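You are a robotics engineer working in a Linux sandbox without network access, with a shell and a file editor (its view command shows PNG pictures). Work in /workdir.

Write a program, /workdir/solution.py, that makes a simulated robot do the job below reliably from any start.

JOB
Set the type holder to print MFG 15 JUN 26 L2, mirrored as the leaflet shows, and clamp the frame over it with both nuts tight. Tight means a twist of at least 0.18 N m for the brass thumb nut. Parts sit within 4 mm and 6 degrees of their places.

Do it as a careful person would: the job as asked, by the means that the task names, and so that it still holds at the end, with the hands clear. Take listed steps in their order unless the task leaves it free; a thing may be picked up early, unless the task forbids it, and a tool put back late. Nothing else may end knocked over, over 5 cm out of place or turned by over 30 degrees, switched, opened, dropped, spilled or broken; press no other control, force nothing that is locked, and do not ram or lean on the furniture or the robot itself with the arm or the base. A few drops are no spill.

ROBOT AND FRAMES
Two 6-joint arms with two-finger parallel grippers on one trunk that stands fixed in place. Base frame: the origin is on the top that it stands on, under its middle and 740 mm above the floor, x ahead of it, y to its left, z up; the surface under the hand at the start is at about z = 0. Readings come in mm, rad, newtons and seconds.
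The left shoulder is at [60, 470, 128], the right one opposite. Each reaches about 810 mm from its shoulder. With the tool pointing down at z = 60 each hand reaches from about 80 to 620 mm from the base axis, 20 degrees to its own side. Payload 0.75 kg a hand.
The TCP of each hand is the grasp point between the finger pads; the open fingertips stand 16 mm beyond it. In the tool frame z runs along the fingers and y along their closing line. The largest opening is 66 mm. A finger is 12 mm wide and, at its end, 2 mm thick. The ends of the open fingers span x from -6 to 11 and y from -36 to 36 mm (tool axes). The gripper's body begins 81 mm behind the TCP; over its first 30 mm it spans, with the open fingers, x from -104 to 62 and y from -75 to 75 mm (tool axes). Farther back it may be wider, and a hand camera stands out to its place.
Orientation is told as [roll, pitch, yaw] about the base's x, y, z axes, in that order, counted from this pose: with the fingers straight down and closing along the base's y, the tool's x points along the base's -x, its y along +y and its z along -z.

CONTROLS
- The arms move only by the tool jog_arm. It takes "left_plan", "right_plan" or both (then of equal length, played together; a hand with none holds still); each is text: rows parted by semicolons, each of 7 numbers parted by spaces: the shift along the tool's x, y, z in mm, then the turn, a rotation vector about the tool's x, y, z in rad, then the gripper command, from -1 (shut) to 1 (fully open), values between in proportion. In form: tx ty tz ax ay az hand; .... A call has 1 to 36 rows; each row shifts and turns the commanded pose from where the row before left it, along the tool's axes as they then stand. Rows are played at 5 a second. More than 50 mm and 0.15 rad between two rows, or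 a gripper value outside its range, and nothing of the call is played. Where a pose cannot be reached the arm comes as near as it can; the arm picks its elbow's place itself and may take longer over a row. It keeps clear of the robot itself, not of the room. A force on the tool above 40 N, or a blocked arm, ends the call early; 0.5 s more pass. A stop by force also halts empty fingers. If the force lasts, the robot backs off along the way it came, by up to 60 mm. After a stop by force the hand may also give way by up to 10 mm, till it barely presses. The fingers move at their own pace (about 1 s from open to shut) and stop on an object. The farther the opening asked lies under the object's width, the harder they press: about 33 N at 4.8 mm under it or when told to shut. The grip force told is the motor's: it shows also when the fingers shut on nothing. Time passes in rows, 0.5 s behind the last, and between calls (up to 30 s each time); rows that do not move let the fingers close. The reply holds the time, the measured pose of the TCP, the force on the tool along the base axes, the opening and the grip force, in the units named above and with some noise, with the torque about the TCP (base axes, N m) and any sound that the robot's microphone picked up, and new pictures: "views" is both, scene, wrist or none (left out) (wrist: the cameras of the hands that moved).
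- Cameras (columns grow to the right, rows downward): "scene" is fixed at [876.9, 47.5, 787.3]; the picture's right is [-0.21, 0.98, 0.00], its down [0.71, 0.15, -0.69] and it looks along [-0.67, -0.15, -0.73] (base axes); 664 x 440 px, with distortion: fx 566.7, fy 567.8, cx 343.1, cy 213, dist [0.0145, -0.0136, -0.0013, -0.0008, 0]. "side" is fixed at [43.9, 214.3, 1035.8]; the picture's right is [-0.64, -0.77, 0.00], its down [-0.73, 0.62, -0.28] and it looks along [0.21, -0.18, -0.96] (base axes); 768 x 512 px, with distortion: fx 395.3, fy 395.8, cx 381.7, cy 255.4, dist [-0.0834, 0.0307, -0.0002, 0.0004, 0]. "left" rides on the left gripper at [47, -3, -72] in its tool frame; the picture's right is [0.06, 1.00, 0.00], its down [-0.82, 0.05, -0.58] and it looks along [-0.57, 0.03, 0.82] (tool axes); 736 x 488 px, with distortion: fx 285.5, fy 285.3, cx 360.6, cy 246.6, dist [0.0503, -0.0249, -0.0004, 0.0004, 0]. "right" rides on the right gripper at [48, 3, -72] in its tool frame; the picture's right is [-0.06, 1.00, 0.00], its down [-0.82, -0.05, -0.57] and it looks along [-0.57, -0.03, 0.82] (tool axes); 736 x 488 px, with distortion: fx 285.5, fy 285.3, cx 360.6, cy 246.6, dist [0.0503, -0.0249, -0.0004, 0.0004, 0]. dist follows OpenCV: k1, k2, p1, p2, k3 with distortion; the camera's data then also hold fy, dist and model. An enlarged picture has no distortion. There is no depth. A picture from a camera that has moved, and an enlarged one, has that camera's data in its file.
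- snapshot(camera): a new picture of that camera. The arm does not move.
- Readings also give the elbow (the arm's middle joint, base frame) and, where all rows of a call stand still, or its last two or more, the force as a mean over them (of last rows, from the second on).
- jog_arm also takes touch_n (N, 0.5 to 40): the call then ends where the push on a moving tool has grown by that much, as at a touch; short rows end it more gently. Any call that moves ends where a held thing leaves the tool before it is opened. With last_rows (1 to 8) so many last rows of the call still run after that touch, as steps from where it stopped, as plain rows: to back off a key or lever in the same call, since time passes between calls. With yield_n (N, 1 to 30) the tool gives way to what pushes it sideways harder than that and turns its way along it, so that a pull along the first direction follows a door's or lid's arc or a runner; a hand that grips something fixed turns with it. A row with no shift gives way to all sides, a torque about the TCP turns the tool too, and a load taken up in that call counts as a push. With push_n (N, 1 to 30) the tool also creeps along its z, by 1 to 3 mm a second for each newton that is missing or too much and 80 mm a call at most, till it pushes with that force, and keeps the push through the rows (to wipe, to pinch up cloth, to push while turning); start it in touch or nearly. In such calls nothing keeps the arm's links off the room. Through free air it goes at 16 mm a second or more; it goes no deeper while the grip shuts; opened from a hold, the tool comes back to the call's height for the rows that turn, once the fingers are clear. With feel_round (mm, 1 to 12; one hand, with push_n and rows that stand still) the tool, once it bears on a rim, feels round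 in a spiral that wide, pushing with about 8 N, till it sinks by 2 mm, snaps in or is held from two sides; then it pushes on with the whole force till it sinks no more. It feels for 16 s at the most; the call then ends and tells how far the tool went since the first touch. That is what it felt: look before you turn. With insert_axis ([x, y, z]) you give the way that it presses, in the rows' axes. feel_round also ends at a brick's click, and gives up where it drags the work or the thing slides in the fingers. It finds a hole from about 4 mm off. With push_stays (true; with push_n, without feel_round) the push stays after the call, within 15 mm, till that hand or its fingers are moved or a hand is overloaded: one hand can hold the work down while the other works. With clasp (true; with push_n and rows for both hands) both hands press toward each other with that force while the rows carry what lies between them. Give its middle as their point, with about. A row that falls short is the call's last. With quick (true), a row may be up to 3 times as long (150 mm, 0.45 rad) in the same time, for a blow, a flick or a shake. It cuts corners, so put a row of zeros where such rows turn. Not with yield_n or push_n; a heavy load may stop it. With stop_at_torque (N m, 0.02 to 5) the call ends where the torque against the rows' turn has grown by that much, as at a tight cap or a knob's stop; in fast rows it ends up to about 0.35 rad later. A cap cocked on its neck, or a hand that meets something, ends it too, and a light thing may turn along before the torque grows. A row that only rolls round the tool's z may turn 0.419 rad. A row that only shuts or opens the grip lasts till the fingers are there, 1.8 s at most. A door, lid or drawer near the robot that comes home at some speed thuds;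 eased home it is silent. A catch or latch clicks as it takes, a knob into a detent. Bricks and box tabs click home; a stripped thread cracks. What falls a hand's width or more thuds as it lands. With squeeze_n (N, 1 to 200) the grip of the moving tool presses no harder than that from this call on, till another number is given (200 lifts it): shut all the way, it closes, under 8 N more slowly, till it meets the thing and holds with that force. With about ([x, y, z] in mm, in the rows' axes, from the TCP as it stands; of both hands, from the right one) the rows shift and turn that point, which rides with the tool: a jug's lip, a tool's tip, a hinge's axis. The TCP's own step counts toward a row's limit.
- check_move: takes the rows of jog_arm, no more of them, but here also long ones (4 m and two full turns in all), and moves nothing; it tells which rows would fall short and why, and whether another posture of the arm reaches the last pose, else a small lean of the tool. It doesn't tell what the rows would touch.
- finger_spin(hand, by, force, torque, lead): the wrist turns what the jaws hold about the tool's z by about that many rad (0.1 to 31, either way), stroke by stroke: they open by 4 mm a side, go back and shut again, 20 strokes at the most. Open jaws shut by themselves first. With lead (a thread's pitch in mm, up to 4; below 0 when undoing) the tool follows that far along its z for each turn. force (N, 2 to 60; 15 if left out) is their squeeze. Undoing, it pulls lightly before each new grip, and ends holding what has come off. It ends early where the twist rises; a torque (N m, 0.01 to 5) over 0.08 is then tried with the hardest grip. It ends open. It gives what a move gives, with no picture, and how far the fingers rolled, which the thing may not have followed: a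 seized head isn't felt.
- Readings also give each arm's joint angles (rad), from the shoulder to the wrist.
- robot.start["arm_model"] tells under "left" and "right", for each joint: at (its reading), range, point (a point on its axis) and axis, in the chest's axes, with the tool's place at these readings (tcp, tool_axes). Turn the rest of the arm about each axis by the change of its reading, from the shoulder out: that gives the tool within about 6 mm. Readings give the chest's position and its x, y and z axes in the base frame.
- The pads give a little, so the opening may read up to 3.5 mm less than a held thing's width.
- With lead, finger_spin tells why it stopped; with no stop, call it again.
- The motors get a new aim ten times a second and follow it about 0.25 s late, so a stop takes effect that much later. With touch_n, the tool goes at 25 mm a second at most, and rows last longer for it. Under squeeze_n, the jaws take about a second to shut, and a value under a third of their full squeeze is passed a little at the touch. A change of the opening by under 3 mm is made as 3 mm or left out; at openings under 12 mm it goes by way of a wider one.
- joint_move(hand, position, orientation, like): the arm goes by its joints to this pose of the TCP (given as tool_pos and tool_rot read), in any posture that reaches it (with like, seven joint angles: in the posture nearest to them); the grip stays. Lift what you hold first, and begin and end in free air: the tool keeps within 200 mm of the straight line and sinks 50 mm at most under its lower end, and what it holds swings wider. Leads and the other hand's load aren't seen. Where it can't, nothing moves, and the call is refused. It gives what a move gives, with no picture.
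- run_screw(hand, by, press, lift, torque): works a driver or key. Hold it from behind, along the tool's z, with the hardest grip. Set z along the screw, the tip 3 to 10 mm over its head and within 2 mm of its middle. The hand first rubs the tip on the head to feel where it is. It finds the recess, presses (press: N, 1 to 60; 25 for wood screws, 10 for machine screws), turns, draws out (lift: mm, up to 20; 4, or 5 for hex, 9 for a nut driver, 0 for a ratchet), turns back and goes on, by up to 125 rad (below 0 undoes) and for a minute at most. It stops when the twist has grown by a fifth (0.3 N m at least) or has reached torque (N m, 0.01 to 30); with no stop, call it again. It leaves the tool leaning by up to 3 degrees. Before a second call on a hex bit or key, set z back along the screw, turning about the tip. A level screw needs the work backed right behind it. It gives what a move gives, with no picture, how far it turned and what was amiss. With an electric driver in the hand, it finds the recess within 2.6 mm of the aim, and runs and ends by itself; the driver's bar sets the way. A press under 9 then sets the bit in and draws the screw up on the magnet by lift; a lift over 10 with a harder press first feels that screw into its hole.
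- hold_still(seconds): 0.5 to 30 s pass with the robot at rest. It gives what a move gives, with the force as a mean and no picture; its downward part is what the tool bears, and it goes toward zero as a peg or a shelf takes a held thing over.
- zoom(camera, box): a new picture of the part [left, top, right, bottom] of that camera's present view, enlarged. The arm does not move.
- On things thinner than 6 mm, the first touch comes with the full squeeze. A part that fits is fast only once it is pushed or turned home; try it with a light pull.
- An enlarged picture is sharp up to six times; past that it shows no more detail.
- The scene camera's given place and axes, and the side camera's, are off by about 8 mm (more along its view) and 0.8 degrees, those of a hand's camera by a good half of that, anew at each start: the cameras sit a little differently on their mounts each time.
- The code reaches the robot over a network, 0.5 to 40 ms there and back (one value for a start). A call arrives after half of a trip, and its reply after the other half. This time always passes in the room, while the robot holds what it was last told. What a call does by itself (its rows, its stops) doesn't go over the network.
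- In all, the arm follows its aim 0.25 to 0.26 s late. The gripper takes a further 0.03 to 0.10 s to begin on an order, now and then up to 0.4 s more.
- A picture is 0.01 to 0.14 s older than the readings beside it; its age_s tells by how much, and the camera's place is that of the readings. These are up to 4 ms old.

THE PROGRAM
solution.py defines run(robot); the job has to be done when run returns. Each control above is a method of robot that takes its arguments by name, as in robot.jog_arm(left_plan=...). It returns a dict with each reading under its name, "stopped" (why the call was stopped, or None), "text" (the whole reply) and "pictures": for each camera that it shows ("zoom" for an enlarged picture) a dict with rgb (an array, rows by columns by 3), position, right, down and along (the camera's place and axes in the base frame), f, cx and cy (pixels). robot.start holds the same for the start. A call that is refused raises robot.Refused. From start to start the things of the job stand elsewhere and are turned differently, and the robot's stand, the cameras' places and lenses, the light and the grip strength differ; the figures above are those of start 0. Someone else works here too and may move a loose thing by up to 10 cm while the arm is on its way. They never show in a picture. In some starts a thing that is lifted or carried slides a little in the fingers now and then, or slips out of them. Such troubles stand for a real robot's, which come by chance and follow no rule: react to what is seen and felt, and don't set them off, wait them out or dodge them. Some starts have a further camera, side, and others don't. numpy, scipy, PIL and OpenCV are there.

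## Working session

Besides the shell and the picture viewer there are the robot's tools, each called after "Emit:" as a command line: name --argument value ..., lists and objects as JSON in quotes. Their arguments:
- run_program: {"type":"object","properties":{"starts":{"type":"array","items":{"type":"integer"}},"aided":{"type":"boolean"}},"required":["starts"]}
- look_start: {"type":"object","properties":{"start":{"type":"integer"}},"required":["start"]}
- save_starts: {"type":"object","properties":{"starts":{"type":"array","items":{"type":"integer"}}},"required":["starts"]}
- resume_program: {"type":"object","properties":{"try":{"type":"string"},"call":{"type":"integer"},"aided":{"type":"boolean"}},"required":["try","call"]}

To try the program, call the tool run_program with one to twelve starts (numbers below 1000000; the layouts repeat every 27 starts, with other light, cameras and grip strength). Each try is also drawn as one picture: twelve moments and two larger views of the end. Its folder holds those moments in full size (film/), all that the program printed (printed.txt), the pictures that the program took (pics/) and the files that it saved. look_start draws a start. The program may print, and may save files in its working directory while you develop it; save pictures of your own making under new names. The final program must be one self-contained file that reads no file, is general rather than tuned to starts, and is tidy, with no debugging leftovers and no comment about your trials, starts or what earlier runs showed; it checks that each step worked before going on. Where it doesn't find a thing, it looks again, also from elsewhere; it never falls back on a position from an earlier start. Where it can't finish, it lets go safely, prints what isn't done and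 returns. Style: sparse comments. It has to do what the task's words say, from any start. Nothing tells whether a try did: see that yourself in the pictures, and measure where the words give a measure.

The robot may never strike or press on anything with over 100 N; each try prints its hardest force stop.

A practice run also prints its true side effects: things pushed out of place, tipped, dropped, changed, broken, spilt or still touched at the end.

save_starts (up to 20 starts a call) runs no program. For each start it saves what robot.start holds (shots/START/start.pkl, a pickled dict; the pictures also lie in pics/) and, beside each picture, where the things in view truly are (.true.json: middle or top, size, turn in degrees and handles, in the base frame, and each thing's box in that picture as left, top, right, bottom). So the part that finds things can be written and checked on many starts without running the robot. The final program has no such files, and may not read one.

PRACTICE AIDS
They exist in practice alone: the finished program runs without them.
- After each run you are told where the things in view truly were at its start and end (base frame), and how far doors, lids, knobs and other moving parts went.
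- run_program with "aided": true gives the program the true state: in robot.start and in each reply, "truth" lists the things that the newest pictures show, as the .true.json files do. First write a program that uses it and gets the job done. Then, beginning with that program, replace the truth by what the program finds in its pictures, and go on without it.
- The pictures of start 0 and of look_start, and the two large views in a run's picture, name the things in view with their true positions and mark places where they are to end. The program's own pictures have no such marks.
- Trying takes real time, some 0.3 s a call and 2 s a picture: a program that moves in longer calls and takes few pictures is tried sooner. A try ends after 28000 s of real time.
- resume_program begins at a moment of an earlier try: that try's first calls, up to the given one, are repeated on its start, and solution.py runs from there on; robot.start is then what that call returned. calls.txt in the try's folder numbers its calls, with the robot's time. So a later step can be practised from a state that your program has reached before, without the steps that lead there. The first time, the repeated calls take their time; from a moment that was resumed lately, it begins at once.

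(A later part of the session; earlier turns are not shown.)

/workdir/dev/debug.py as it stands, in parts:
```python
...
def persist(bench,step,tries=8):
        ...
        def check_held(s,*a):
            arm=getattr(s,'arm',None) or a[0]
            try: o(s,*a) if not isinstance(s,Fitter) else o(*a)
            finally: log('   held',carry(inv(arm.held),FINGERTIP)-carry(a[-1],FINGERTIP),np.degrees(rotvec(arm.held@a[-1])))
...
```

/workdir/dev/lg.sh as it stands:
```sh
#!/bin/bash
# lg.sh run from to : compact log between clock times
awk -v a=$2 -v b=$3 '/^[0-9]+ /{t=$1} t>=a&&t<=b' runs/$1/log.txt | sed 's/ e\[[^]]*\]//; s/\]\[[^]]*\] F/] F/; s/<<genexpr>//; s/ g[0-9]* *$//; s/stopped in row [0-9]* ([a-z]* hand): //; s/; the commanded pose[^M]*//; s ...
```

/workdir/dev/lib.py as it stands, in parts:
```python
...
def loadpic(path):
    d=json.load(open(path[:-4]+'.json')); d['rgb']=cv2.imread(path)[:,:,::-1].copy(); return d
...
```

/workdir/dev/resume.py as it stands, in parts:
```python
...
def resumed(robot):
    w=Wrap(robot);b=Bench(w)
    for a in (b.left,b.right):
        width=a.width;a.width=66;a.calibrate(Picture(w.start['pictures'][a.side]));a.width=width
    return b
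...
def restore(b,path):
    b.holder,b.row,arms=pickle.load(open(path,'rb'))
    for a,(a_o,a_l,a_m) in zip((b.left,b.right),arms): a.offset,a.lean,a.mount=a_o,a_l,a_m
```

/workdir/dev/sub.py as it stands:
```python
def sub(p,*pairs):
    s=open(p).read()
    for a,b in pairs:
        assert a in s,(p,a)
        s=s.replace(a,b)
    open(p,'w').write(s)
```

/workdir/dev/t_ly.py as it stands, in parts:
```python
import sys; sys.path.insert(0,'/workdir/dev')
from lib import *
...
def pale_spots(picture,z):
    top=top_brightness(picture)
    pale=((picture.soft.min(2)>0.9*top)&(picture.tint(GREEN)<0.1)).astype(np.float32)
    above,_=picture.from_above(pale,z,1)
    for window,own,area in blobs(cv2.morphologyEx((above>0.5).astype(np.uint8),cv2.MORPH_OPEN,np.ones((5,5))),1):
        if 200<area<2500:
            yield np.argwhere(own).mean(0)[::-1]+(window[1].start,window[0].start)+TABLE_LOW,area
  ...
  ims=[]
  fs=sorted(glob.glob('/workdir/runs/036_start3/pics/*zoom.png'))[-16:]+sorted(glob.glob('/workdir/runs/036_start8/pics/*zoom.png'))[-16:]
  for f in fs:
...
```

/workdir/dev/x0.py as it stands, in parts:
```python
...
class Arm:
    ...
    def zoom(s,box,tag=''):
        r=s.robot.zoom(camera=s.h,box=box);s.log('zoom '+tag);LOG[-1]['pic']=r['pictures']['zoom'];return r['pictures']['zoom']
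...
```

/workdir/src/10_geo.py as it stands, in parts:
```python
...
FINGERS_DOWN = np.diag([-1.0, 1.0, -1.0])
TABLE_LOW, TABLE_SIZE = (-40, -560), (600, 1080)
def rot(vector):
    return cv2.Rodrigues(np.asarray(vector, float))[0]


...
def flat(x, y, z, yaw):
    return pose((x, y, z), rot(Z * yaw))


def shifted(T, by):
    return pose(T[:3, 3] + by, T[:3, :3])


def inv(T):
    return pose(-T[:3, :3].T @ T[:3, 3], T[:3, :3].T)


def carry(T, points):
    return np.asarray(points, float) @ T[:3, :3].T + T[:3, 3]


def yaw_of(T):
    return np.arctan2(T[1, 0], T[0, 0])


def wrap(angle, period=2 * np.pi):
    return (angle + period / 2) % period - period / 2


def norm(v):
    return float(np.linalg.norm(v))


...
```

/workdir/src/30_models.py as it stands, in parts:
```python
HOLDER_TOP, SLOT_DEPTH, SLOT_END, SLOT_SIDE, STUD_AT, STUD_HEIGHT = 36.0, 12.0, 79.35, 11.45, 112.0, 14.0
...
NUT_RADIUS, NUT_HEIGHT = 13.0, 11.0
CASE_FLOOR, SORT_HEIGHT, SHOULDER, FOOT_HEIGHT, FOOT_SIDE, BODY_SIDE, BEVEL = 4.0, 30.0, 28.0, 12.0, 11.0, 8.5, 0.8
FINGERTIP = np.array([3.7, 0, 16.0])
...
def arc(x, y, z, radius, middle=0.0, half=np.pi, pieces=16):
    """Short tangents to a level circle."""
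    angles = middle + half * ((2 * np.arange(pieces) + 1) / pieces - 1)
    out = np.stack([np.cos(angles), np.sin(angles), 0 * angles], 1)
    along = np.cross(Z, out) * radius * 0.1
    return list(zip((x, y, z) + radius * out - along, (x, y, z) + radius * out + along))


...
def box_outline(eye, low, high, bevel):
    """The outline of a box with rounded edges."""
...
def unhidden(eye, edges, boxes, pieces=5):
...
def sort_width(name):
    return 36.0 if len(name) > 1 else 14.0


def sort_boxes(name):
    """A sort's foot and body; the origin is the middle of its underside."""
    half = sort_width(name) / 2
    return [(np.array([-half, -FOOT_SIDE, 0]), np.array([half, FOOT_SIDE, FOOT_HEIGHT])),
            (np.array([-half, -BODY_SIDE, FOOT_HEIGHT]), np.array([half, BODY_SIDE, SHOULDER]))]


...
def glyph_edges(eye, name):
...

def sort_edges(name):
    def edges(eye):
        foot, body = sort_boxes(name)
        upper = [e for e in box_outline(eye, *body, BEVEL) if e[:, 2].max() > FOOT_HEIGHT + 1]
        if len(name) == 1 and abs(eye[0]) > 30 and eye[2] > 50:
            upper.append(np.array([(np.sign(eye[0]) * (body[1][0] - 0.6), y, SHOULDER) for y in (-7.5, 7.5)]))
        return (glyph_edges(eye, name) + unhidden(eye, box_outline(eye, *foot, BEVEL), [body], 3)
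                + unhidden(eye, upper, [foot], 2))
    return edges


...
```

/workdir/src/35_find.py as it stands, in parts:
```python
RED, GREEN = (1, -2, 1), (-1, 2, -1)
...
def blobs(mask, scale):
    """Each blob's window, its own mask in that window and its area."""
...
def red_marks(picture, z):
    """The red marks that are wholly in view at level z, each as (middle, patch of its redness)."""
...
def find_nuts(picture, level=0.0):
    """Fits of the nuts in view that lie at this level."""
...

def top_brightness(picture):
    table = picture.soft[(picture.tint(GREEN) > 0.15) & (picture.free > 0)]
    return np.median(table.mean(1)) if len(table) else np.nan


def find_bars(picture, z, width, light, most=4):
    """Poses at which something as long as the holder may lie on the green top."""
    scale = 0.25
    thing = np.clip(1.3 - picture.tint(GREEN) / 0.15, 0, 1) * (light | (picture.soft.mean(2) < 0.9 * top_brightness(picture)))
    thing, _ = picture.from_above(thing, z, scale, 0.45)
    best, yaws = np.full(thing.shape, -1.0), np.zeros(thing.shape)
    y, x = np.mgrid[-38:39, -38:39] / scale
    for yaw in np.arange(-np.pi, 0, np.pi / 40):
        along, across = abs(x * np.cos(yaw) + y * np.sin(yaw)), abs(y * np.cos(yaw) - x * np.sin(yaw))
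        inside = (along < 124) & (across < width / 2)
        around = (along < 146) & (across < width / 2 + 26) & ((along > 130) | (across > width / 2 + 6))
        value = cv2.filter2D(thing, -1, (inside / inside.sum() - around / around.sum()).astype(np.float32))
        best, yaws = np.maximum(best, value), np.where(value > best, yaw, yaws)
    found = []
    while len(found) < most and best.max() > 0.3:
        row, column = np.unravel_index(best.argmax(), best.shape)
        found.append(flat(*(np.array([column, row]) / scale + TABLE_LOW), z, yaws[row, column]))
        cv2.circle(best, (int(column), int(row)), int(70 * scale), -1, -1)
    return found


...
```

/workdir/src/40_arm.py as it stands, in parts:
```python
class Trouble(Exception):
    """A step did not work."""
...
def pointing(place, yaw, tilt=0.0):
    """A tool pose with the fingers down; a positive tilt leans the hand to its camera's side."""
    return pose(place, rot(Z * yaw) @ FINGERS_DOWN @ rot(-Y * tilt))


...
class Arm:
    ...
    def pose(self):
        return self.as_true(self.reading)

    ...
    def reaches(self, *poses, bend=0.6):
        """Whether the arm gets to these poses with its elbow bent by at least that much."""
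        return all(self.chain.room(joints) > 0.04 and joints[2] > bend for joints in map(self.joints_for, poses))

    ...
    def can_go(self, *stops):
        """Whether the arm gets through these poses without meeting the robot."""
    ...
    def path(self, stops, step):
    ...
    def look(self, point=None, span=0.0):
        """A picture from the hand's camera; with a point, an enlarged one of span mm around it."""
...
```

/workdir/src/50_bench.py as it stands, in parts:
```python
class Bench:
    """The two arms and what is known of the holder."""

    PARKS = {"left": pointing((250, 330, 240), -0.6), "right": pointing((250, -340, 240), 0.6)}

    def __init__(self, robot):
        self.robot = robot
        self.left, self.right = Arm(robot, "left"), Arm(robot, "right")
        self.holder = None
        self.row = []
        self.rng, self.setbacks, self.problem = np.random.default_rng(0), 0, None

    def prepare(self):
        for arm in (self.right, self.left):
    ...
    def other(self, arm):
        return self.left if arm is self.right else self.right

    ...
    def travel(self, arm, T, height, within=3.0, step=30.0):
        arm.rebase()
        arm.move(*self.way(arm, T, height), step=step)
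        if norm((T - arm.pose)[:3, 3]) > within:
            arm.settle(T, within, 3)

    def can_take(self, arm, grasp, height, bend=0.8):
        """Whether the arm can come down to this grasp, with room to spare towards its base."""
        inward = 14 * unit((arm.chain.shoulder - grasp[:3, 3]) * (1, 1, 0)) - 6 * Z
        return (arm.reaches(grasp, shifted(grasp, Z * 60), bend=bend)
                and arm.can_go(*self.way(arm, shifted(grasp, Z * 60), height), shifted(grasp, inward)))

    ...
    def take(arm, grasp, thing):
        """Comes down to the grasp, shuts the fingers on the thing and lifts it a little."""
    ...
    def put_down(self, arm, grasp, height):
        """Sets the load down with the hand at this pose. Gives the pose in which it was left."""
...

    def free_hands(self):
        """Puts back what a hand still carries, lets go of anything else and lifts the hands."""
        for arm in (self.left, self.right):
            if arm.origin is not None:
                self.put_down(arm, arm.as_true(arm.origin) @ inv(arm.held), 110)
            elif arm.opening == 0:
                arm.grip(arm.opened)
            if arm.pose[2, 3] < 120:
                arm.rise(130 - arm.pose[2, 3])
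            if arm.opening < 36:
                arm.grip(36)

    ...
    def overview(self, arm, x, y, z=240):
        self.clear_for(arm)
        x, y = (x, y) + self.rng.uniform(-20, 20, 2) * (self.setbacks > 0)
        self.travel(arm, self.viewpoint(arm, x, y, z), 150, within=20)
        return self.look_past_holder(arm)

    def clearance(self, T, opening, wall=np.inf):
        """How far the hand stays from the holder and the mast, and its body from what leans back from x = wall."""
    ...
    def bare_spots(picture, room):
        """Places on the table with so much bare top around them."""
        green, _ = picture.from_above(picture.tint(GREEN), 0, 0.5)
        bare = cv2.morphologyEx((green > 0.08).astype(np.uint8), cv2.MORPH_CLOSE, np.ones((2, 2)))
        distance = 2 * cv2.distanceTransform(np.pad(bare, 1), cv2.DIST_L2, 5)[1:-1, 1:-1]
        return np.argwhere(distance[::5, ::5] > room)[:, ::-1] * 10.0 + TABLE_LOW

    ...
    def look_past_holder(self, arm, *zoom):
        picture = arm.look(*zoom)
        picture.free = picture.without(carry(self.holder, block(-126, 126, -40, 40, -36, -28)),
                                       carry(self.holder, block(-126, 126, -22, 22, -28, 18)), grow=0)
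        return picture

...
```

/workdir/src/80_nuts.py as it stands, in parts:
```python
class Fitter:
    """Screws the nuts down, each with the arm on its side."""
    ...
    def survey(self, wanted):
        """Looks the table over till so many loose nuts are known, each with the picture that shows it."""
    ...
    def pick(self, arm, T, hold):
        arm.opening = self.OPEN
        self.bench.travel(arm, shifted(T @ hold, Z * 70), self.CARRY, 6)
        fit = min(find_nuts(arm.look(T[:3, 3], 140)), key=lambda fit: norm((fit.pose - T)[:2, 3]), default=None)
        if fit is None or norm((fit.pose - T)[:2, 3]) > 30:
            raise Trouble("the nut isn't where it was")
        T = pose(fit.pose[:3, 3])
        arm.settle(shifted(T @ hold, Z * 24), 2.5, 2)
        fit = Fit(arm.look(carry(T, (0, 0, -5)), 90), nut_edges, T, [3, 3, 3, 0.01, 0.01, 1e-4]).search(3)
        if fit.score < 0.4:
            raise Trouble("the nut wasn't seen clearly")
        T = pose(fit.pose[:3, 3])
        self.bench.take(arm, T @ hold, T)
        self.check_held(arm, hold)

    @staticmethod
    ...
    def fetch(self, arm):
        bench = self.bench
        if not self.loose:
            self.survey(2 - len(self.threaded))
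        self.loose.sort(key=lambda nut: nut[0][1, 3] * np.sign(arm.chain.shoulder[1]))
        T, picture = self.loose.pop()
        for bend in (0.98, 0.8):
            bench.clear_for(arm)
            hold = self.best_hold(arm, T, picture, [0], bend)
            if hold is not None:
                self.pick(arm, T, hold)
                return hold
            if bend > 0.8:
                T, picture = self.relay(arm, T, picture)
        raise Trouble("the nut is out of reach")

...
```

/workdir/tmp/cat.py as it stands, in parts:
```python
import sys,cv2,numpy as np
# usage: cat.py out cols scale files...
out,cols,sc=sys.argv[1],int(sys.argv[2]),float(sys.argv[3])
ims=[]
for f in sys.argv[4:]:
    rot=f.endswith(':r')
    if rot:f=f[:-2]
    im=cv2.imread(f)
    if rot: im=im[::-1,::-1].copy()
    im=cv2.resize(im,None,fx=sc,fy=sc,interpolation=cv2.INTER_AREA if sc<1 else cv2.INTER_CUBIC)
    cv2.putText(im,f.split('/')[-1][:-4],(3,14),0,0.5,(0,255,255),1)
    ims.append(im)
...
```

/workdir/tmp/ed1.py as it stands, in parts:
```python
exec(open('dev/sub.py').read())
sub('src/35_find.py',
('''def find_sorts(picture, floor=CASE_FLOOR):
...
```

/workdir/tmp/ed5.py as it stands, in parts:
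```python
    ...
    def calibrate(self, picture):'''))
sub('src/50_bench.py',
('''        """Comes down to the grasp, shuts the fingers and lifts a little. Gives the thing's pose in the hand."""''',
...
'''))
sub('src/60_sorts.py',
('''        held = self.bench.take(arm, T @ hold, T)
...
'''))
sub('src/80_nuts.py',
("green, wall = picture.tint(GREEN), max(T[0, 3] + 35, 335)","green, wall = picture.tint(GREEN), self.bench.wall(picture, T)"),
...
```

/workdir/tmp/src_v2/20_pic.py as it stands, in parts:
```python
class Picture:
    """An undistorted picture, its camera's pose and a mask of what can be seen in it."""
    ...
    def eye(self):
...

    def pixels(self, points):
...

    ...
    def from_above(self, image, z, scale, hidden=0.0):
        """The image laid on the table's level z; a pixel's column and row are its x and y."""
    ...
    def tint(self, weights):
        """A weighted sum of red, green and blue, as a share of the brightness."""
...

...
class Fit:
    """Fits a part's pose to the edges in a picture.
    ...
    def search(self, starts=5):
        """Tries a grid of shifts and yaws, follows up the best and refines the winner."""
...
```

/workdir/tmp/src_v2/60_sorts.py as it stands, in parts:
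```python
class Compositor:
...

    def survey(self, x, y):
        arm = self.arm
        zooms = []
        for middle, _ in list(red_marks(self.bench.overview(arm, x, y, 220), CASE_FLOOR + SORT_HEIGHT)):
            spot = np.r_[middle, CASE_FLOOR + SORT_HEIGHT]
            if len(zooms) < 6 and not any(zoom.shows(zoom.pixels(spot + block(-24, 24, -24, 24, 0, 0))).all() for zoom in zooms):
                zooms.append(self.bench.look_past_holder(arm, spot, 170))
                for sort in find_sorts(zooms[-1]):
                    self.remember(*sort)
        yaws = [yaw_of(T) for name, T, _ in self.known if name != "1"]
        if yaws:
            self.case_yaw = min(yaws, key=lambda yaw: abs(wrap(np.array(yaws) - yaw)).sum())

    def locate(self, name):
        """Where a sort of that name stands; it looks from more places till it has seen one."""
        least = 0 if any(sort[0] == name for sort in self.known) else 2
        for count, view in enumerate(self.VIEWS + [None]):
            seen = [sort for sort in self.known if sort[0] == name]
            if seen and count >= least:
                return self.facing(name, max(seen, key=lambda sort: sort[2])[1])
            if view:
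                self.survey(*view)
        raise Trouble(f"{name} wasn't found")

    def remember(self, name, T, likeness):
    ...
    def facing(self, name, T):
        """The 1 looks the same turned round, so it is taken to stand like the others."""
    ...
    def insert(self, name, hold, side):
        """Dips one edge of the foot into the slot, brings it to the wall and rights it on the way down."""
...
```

View /workdir/tmp/a.png

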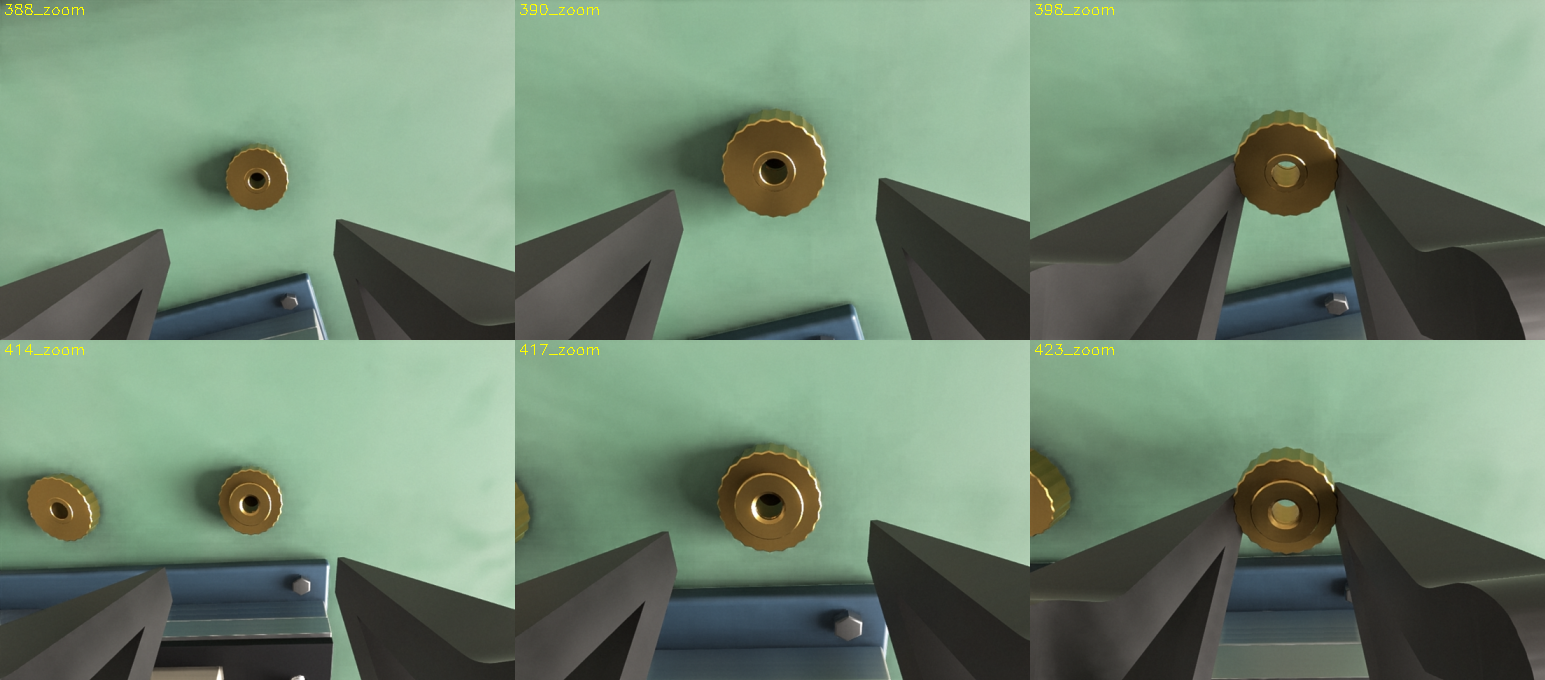

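```bash
cd /workdir && cat > dev/t_flip.py <<'EOF'
import sys; sys.path.insert(0,'/workdir/dev')
from lib import *
from multiprocessing import Pool
def one(f):
    d=loadpic(f);p=Picture(d);out=[]
    if not 100<p.eye[2]<175: return out
    for fit in find_nuts(p):
        if norm(p.pixels(fit.pose[:3,3])-(p.w/2,p.h/2))>120: continue
        r=[Fit(p,lambda eye:arc(0,0,1,R,pieces=40),fit.pose,[0.5,0.5,1,1e-3,1e-3,1e-4]).search(2).score for R in (7.7,8.0,8.3)]
        out.append((f[14:-9].replace('/pics',''),round(p.eye[2]),round(fit.score,2),np.round(r,2)))
    return out
fs=[f for d in sorted(glob.glob('/workdir/runs/030_start*')) for f in sorted(glob.glob(d+'/pics/*zoom.png')) if int(f.split('/')[-1].split('_')[0])>250]
with Pool(8) as P: res=sum(P.map(one,fs),[])
print(len(res))
for r in sorted(res,key=lambda r:-r[3].max())[:40]: print(*r)
EOF
nproc; time python3 dev/t_flip.py
```

```text
2
76
030_start10/513 113 0.72 [0.39 0.94 0.74]
030_start10/604 160 0.67 [0.48 0.92 0.9 ]
030_start10/607 111 0.62 [0.35 0.92 0.88]
030_start10/699 115 0.74 [0.38 0.92 0.9 ]
030_start10/796 159 0.81 [0.52 0.92 0.88]
030_start10/798 115 0.7 [0.38 0.91 0.81]
030_start10/417 112 0.65 [0.32 0.9  0.79]
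030_start10/511 160 0.74 [0.52 0.9  0.82]
030_start10/697 163 0.8 [0.48 0.9  0.85]
030_start10/414 161 0.71 [0.45 0.88 0.85]
030_start0/519 100 0.74 [0.32 0.29 0.2 ]
030_start2/356 113 0.61 [0.31 0.22 0.21]
030_start11/481 101 0.68 [0.28 0.2  0.2 ]
030_start16/333 112 0.65 [0.14 0.15 0.26]
030_start11/375 102 0.73 [0.25 0.12 0.16]
030_start11/474 114 0.57 [0.25 0.15 0.18]
030_start26/453 117 0.65 [0.25 0.09 0.11]
030_start10/841 113 0.68 [0.16 0.2  0.24]
030_start4/477 111 0.6 [0.2  0.11 0.19]
030_start0/514 114 0.66 [0.19 0.19 0.15]
030_start0/539 113 0.63 [0.16 0.09 0.19]
030_start19/444 119 0.65 [0.16 0.09 0.19]
030_start4/359 119 0.73 [0.1  0.02 0.19]
030_start8/501 112 0.73 [0.19 0.18 0.11]
030_start10/390 114 0.64 [0.15 0.18 0.1 ]
030_start7/497 113 0.68 [0.18 0.11 0.  ]
030_start0/417 113 0.67 [0.16 0.15 0.12]
030_start11/457 102 0.66 [0.16 0.16 0.16]
030_start16/414 112 0.66 [0.16 0.05 0.14]
030_start10/817 116 0.69 [0.15 0.11 0.11]
030_start15/485 114 0.64 [0.12 0.1  0.15]
030_start2/453 112 0.72 [0.05 0.05 0.15]
030_start7/519 111 0.58 [0.15 0.04 0.12]
030_start8/581 112 0.68 [0.12 0.15 0.05]
030_start11/452 115 0.69 [0.14 0.1  0.11]
030_start13/427 115 0.69 [0.14 0.08 0.12]
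030_start26/361 116 0.64 [0.12 0.04 0.14]
030_start15/399 112 0.77 [0.12 0.1  0.  ]
030_start15/509 112 0.7 [0.12 0.05 0.08]
030_start19/353 115 0.7 [0.12 0.08 0.05]
real	0m16.785s
user	0m30.797s
sys	0m1.840s
```

```bash
cd /workdir && cp -r src tmp/src_v3 && python3 - <<'EOF'
import sys; sys.path.insert(0,'dev')
from sub import sub
sub('src/30_models.py',
("""def sort_edges(name):
    def edges(eye):
        foot, body = sort_boxes(name)
        upper = [e for e in box_outline(eye, *body, BEVEL) if e[:, 2].max() > FOOT_HEIGHT + 1]
        if len(name) == 1 and abs(eye[0]) > 30 and eye[2] > 50:
            upper.append(np.array([(np.sign(eye[0]) * (body[1][0] - 0.6), y, SHOULDER) for y in (-7.5, 7.5)]))
        return (glyph_edges(eye, name) + unhidden(eye, box_outline(eye, *foot, BEVEL), [body], 3)
                + unhidden(eye, upper, [foot], 2))
    return edges
""","""def sort_edges(name, face=True):
    def edges(eye):
        foot, body = sort_boxes(name)
        upper = [e for e in box_outline(eye, *body, BEVEL) if e[:, 2].max() > FOOT_HEIGHT + 1]
        if len(name) == 1 and abs(eye[0]) > 30 and eye[2] > 50:
            upper.append(np.array([(np.sign(eye[0]) * (body[1][0] - 0.6), y, SHOULDER) for y in (-7.5, 7.5)]))
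        joint = (body[0] - (1, 0, 1.5), body[1] + X) if eye[2] < FOOT_HEIGHT else body
        return (glyph_edges(eye, name) * face + unhidden(eye, box_outline(eye, *foot, BEVEL), [joint], 3)
                + unhidden(eye, upper, [foot], 2))
    return edges


def placed(model, T):
    \"\"\"The model in a frame in which the part has the pose T.\"\"\"
    return lambda eye: carry(T, model(carry(inv(T), eye)))


def lying_ways(name):
    \"\"\"How a sort may lie with its face towards x, on an end or a side: its model, grip point and grip width.\"\"\"
    on_end = pose((-14, 0, sort_width(name) / 2), rot(Y * np.pi / 2))
    on_side = pose((-14, 0, 12.7), rot(Y * (np.pi / 2 + 0.155)) @ rot(Z * np.pi / 2))
    return [(placed(sort_edges(name, False), T), carry(T, Z * 20.5) - 1.5 * Z, width)
            for T, width in ((on_end, 2 * BODY_SIDE), (on_side, sort_width(name)))]
"""))
sub('src/35_find.py',
("""def top_brightness(picture):
""","""def upside_down(picture, T):
    \"\"\"Whether the nut at T shows the collar of its underside.\"\"\"
    return Fit(picture, lambda eye: arc(0, 0, 1, 8, pieces=40), T, [0.5, 0.5, 1, 1e-3, 1e-3, 1e-4]).search(2).score > 0.6


def top_brightness(picture):
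"""),
("""def find_bars(picture""","""def pale_spots(picture):
    \"\"\"Places where something as pale and as large as a sort lies.\"\"\"
    pale = (picture.soft.min(2) > 0.9 * top_brightness(picture)) & (picture.tint(GREEN) < 0.1)
    above, _ = picture.from_above(pale.astype(np.float32), 20, 1)
    for window, own, area in blobs(cv2.morphologyEx((above > 0.5).astype(np.uint8), cv2.MORPH_OPEN, np.ones((5, 5))), 1):
        if 200 < area < 2500:
            yield np.r_[np.argwhere(own).mean(0)[::-1] + (window[1].start, window[0].start) + TABLE_LOW, 20]


def find_lying(picture, name, spot):
    \"\"\"The best fit of a sort of this one's size that lies near the spot, and the way it lies.\"\"\"
    fits = [(Fit(picture, way[0], flat(*spot[:2], 2, yaw), [5, 5, 5, 0.03, 0.03, 0.13]).search(2), way)
            for way in lying_ways(name) for yaw in np.arange(12) * np.pi / 6]
    return max(fits, key=lambda found: found[0].score * (found[0].count > 50))


def find_bars(picture"""))
sub('src/50_bench.py',
("""    PARKS = {"left": pointing((250, 330, 240), -0.6), "right": pointing((250, -340, 240), 0.6)}
""","""    PARKS = {"left": pointing((250, 330, 240), -0.6), "right": pointing((250, -340, 240), 0.6)}
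    TUMBLE = (-0.62, 0.82)
"""),
("""    def free_hands(self):
""","""    def grab(self, arm, T, model, hold, width):
        \"\"\"Takes a fallen thing that lies near the level pose T.\"\"\"
        arm.opening = width + 15
        for height, spread in ((55, 6), (24, 2)):
            self.travel(arm, shifted(T @ hold, Z * height), 90, height / 10)
            fit = Fit(arm.look(carry(T, Z * 8), 100), model, T, [spread, spread, spread, 0.03, 0.03, 0.02 * spread]).search()
            if fit.score < 0.4:
                raise Trouble("a fallen part wasn't seen clearly")
            T = flat(*fit.pose[:3, 3], yaw_of(fit.pose))
        self.take(arm, T @ hold, T)
        if not -4 < arm.width - width < 6:
            raise Trouble("a fallen part isn't in the fingers")

    def tumbling_ground(self, arm, *holds):
        \"\"\"A level pose with room for the hand to lean either way, at which it also reaches these holds.\"\"\"
        y = arm.chain.shoulder[1] / 2
        spots = np.vstack([self.bare_spots(self.overview(arm, x, y), 30) for x in (130, 330)])
        leans = [pointing(Z * 6, 0, tilt) @ pose(-FINGERTIP) for tilt in self.TUMBLE]
        lowest = np.array([carry(leans[0], (-104, 0, -81)), carry(leans[1], (62, 0, -81)), -25 * Y, 25 * Y])
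        for spot in spots[np.argsort(np.linalg.norm(spots - (200, y), axis=1))][::2]:
            for yaw in arm.easy_yaw + np.arange(12) * np.pi / 6:
                ground = flat(*spot, 0, yaw)
                grasps = [ground @ hold for hold in (*holds, *leans)]
                if (np.linalg.norm(carry(ground, lowest)[:, None, :2] - spots, axis=2).min(1).max() < 12
                        and all(self.clearance(T, 44, 400) > 10 for T in grasps) and arm.reaches(*grasps, bend=0.85)
                        and arm.can_go(shifted(grasps[0], Z * 100), *grasps)):
                    return ground
        raise Trouble("there is no room to turn a fallen part")

    def tumble(self, arm, T, model, point, width):
        \"\"\"Turns a thing's x upwards: takes it with the hand leaning one way and sets it down leaning the other.\"\"\"
        self.grab(arm, T, model, pointing(point, 0, self.TUMBLE[0]) @ pose(-FINGERTIP), width)
        return self.put_down(arm, T @ pointing(Z * 15, 0, self.TUMBLE[1]) @ pose(-FINGERTIP), 45)

    def free_hands(self):
"""))
sub('src/60_sorts.py',
("""    def survey(self, x, y):
        arm = self.arm
        zooms = []
        for middle, _ in list(red_marks(self.bench.overview(arm, x, y, 220), CASE_FLOOR + SORT_HEIGHT)):
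""","""    def survey(self, x, y):
        arm, zooms = self.arm, []
        picture = self.bench.overview(arm, x, y, 220)
        for middle, _ in red_marks(picture, CASE_FLOOR + SORT_HEIGHT):
"""),
("""            self.case_yaw = min(yaws, key=lambda yaw: abs(wrap(np.array(yaws) - yaw)).sum())
""","""            self.case_yaw = min(yaws, key=lambda yaw: abs(wrap(np.array(yaws) - yaw)).sum())
        return picture
"""),
("""        for count, view in enumerate(self.VIEWS + [None]):
            seen = [sort for sort in self.known if sort[0] == name]
            if seen and count >= least:
                return self.facing(name, max(seen, key=lambda sort: sort[2])[1])
            if view:
                self.survey(*view)
        raise Trouble(f"{name} wasn't found")
""","""        spots = []
        for count, view in enumerate(self.VIEWS + [None]):
            seen = [sort for sort in self.known if sort[0] == name]
            if seen and count >= least:
                return self.facing(name, max(seen, key=lambda sort: sort[2])[1])
            if view:
                spots += pale_spots(self.survey(*view))
        return self.stand_up(name, *self.locate_fallen(name, spots))

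    def locate_fallen(self, name, spots):
        \"\"\"Takes a closer look at the spots where no sort stands. Gives the pose of a lying one and the way it lies.\"\"\"
        done = [T[:3, 3] for _, T, _ in self.known]
        for spot in spots:
            if spot[0] < 420 and all(norm((spot - other)[:2]) > 18 for other in done):
                done.append(spot)
                self.bench.overview(self.arm, *spot[:2], 130)
                fit, way = find_lying(self.bench.look_past_holder(self.arm, spot, 110), name, spot)
                if fit.score > 0.75 and fit.count > 50:
                    return flat(*fit.pose[:3, 3], yaw_of(fit.pose)), way
        raise Trouble(f"{name} wasn't found")

    def stand_up(self, name, T, way):
        \"\"\"Carries a lying sort to a bare spot and stands it up there. Gives its pose.\"\"\"
        arm, bench = self.arm, self.bench
        model, point, width = way
        for tilt, yaw in product((0, -0.2, 0.2, -0.4, 0.4), (0, np.pi)):
            hold = pointing(point, yaw, tilt) @ pose(-FINGERTIP)
            if bench.clearance(T @ hold, width + 15, 400) > 0 and bench.can_take(arm, T @ hold, self.CARRY):
                ground = bench.tumbling_ground(arm, hold)
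                bench.grab(arm, T, model, hold, width)
                bench.put_down(arm, ground @ inv(arm.held), self.CARRY)
                bench.tumble(arm, ground, *way)
                self.survey(*ground[:2, 3])
                for seen, T, _ in self.known:
                    if seen == name:
                        return self.facing(name, T)
                raise Trouble(f"{name} didn't stand up")
        raise Trouble(f"{name} has fallen out of reach")
"""))
sub('src/80_nuts.py',
("""        fit = Fit(arm.look(carry(T, (0, 0, -5)), 90), nut_edges, T, [3, 3, 3, 0.01, 0.01, 1e-4]).search(3)
        if fit.score < 0.4:
            raise Trouble("the nut wasn't seen clearly")
        T = pose(fit.pose[:3, 3])
        self.bench.take(arm, T @ hold, T)
        self.check_held(arm, hold)
""","""        picture = arm.look(carry(T, (0, 0, -5)), 90)
        fit = Fit(picture, nut_edges, T, [3, 3, 3, 0.01, 0.01, 1e-4]).search(3)
        if fit.score < 0.4:
            raise Trouble("the nut wasn't seen clearly")
        T = pose(fit.pose[:3, 3])
        self.bench.take(arm, T @ hold, T)
        self.check_held(arm, hold)
        return not upside_down(picture, T)

    def turn_over(self, arm, hold):
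        \"\"\"Turns the held nut over on a bare spot, by way of its rim.\"\"\"
        bench, lying = self.bench, pose(Z * NUT_HEIGHT)
        hold = flat(0, 0, NUT_HEIGHT, -yaw_of(hold @ pose(turn=FINGERS_DOWN))) @ hold
        ground = bench.tumbling_ground(arm, hold)
        bench.put_down(arm, ground @ hold, self.CARRY)
        bench.tumble(arm, ground, placed(nut_edges, lying), (-3, 0, 4.6), 25)
        on_rim = pose((-NUT_HEIGHT / 2, 0, NUT_RADIUS), rot(-Y * np.pi / 2))
        bench.tumble(arm, ground @ pose(2 * X), placed(nut_edges, on_rim), (-1.7, 0, 10.5), 25)
"""),
("""                self.pick(arm, T, hold)
                return hold
""","""                if self.pick(arm, T, hold):
                    return hold
                self.turn_over(arm, hold)
                raise Trouble("the nut lay upside down")
"""))
EOF
cat > dev/n1.py <<'EOF'
def run(robot):
    b=resumed(robot);restore(b,'/workdir/runs/030_start10/state8.pkl');f=Fitter(b)
    for arm,u in ((b.right,STUD_AT),):
        persist(b,partial(f.fasten,arm,u),3)
EOF
grep -n "SLIP" runs/030_start10/printed.txt; sed -n 372,420p runs/030_start10/calls.txt | cut -c1-40 | tr '\n' ';'; python3 dev/build.py dev/resume.py dev/n1.py dev/debug.py
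```

```text
1:434 travel<start_thread SLIP [ 374. -115.   93.]
7:1082 travel<start_thread SLIP [352. -89.  91.]
372 452.8 s jog_arm;373 452.9 s zoom;374 454.1 s jog_arm;375 455.1 s jog_arm;376 455.1 s zoom;377 456.3 s jog_arm;378 457.2 s jog_arm;379 458.4 s jog_arm;380 459.7 s jog_arm;381 461.0 s jog_arm;382 461.0 s zoom;383 464.3 s jog_arm;384 464.3 s zoom;385 464.4 s snapshot;386 466.5 s jog_arm;387 466.5 s snapshot;388 466.7 s zoom;389 468.1 s jog_arm;390 469.0 s jog_arm;391 470.1 s jog_arm;392 471.0 s jog_arm;393 472.0 s jog_arm;394 472.9 s jog_arm;395 475.0 s jog_arm;396 482.8 s jog_arm;397 484.7 s jog_arm;398 492.4 s jog_arm;399 493.5 s jog_arm;400 493.6 s zoom;401 493.7 s snapshot;402 495.8 s jog_arm;403 495.8 s snapshot;404 495.9 s zoom;405 497.3 s jog_arm;406 498.4 s jog_arm;407 499.6 s jog_arm;408 500.5 s jog_arm;409 501.4 s jog_arm;410 503.5 s jog_arm;411 511.3 s jog_arm;412 513.2 s jog_arm;413 521.0 s jog_arm;414 522.1 s jog_arm;415 522.1 s zoom;416 522.2 s snapshot;417 524.2 s jog_arm;418 524.2 s snapshot;419 524.4 s zoom;420 525.8 s jog_arm;
```

Emit:
resume_program --try "030_start10" --call 362

```text
start 10: the program ran to its end; ended at 793 s after 158 calls; force stops 0; side effects: none; picture: runs/038_start10/film.png
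truly, at the start (base frame, mm): mfg type middle [256.0, 246.0, 19.0], turned -120.0 degrees; figure one type middle [130.0, 253.0, 19.0], turned -120.0 degrees; figure five type middle [149.0, 174.0, 19.0], turned -120.0 degrees; june type middle [237.0, 324.0, 19.0], turned -120.0 degrees; figure two type middle [189.0, 353.0, 19.0], turned -120.0 degrees; figure six type middle [197.0, 146.0, 19.0], turned -120.0 degrees; letter l type middle [208.0, 274.0, 19.0], turned -120.0 degrees; figure two type middle [227.0, 196.0, 19.0], turned -120.0 degrees; clamp frame middle [238.0, -322.0, 17.0], turned -99.0 degrees; brass thumb nut middle [354.0, -16.0, 6.0], turned -74.0 degrees; brass thumb nut middle [380.0, -119.0, 6.0], turned -117.0 degrees; figure three type middle [285.0, 296.0, 19.0], turned -120.0 degrees; leaflet middle [563.0, -46.0, 133.0], turned -101.0 degrees; july type middle [178.0, 224.0, 19.0], turned -120.0 degrees; exp type middle [101.0, 203.0, 19.0], turned -120.0 degrees; type case middle [193.0, 249.0, 6.0], turned -120.0 degrees
truly, at the end (base frame, mm): mfg type middle [285.0, -61.0, 39.0], turned -90.0 degrees; figure one type middle [285.0, -36.0, 39.0], turned -90.0 degrees; figure five type middle [285.0, -22.0, 39.0], turned -90.0 degrees; june type middle [285.0, 3.0, 39.0], turned -90.0 degrees; figure two type middle [285.0, 28.0, 39.0], turned -90.0 degrees; figure six type middle [285.0, 42.0, 39.0], turned -90.0 degrees; letter l type middle [285.0, 56.0, 39.0], turned -90.0 degrees; figure two type middle [285.0, 70.0, 39.0], turned -90.0 degrees; clamp frame middle [285.0, 0.0, 39.0], turned -90.0 degrees; brass thumb nut middle [285.0, -112.0, 47.0], turned -84.0 degrees; brass thumb nut middle [190.0, -239.0, 13.0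], turned 31.0 degrees; figure three type middle [285.0, 296.0, 19.0], turned -120.0 degrees; figure seven type middle [159.0, 303.0, 19.0], turned -120.0 degrees; frame rest middle [240.0, -321.0, 7.0], turned -100.0 degrees; july type middle [178.0, 224.0, 19.0], turned -120.0 degrees; type case middle [193.0, 249.0, 6.0], turned -120.0 degrees
515  a fallen part wasn't seen clearly
```

```bash
cd /workdir && dev/lg.sh 038_start10 470 516 150; python3 tmp/cat.py tmp/a.png 2 0.8 $(grep -o 'fit[0-9]* grab' runs/038_start10/log.txt | sed 's/fit//; s/ grab//' | while read k; do printf 'runs/038_start10/ov/%03d.jpg ' $k; done)
```

```text
470 r travel<overview at[330.4 -235.9 241.7] miss[0.4 -0.9 1.7] F[-6. -3.5 -5.5] w24.4
474 r travel<put_down at[204.1 -242.4 36.8] miss[2.3 0.8 0.3] F[1.3 1.7 2.9] w24.4
475 r lower<put_down at[204.7 -241.6 31.9] miss[0.6 0.8 0.1] F[-0.3 0.9 2.7] w24.4
476 r lower<put_down at[204.6 -241.4 26.6] miss[0.5 1. -0.2] F[1. 1. 2.6] w24.4
477 r lower<put_down at[205.1 -240.9 22.1] miss[1. 1.5 0.3] F[1.8 -0.7 2.5] w24.4
478 r lower<put_down at[204.9 -240.9 18.2] miss[0.8 1.5 1.4] F[1.3 -0.5 7.4] w24.4
479 r lower<put_down at[205.2 -240.5 17.3] miss[1.1 1.9 5.5] F[-1.2 -4.4 23.2] w24.4
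480 r lower<put_down at[204.8 -240.1 17.3] miss[0.7 2.3 1. ] F[-0.3 -0.6 -2.5] w24.4
482 r put_down<turn_over at[206.3 -239.3 17.9] miss[2.2 3.1 1.6] F[1.1 -0.5 -2. ] w44.4
483 r rise<put_down at[203.4 -241. 64. ] miss[-2.9 -1.7 -3.9] F[0.4 -0.1 -5.2] w44.4
486 r travel<grab at[203.4 -244.4 74.5] miss[-1.2 3.6 4. ] F[-0.3 1.8 3.9] w40.3
487 r settle<travel at[205.2 -248.1 69.6] miss[0.6 -0.1 -0.9] F[0.6 1.1 3.6] w40.3
 fit24 grab<tumble s0.74 n61 d[-11.2 1.1 1.8][-0.8 0.7 -1.1] H:[229.4 -92.1 -34.2] [-1. 0.5 29.3]
488 r travel<grab at[201.3 -235.9 42. ] miss[1.4 2. 0.7] F[2. -0.7 1.5] w40.3
489 r settle<travel at[199.9 -237.6 41.3] miss[0. 0.3 -0. ] F[4.6 3.1 -3.2] w40.3
 fit25 grab<tumble s0.69 n36 d[0.2 2. 0.6][-0.4 -0. -0.1] H:[228.6 -90.2 -33.6] [-0.4 -0.1 29.2]
490 r settle<take at[202.2 -236.4 28.4] miss[0.5 0.6 1.5] F[1.6 0.9 4.2] w40.3
491 r settle<take at[201.4 -236.3 27.3] miss[-0.3 0.7 0.4] F[0.8 1.6 3.9] w40.3
492 r settle<take at[201.8 -237.1 19.6] miss[0.1 -0.1 1.7] F[-1.8 -4.5 11.8] w40.7
493 r take<grab at[201.4 -237.6 19.6] miss[-0.3 -0.6 -0. ] F[1.4 3. -1.7] w40.3
495 r take<grab at[201. -238.1 19.4] miss[-0.7 -1.1 -0.2] F[2.4 1.7 0.4] w24.1
496 r take<grab at[202.4 -238. 31.3] miss[0.7 -1. -0.6] F[0.3 0.3 -6.1] w24.1
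499 r travel<put_down at[205.2 -230.4 49.3] miss[9.8 1.6 2.7] F[0. -7.4 1. ] w24.1
500 r settle<travel at[195. -231.5 47. ] miss[-0.4 0.5 0.4] F[0.1 -5.1 0.4] w24.1
502 r lower<put_down at[194.7 -232. 43. ] miss[-0.3 -0.5 1. ] F[0.3 0.9 3.3] w24.1
503 r lower<put_down at[194.1 -231.9 37.7] miss[-0.9 -0.4 0.7] F[0.1 0.8 2.6] w24.1
504 r lower<put_down at[194.3 -231.2 33. ] miss[-0.7 0.3 1. ] F[0. 1.2 2.6] w24.1
505 r lower<put_down at[194.5 -231.6 30.4] miss[-0.5 -0.1 3.4] F[-1.8 -1.7 8.9] w24.1
506 r lower<put_down at[194.8 -231.4 30. ] miss[-0.2 0.1 8. ] F[-3.7 -0.6 17.7] w24.1
507 r lower<put_down at[194.5 -230.9 30. ] miss[-0.5 0.6 1. ] F[0.4 -0.1 -3.2] w24.1
508 r put_down<tumble at[194.3 -230.8 30. ] miss[-0.7 0.7 1. ] F[-0.2 -0.4 -3.3] w40.0
510 r rise<put_down at[193.6 -232.8 77.1] miss[-0.7 -2. -2.9] F[1.1 -0.8 -5. ] w40.0
514 r travel<grab at[207. -245.7 80.8] miss[0.7 5.2 4.4] F[0.7 1. 3.7] w40.0
515 r settle<travel at[206. -251.3 75.6] miss[-0.3 -0.4 -0.8] F[1.3 0. 1.9] w40.0
 fit26 grab<tumble s0.38 n32 d[-5.6 -6.2 2.2][0.1 0.8 1.4] H:[239.7 -94.6 -33.8] [-0.1 0.8 31.8]
!! a fallen part wasn't seen clearly
!!! a fallen part wasn't seen clearly
516 l free_hands<persist at[243.5 329.8 240.1] miss[-0.2 -0. 0.2] F[0.2 0.2 -0.4] w35.9
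```

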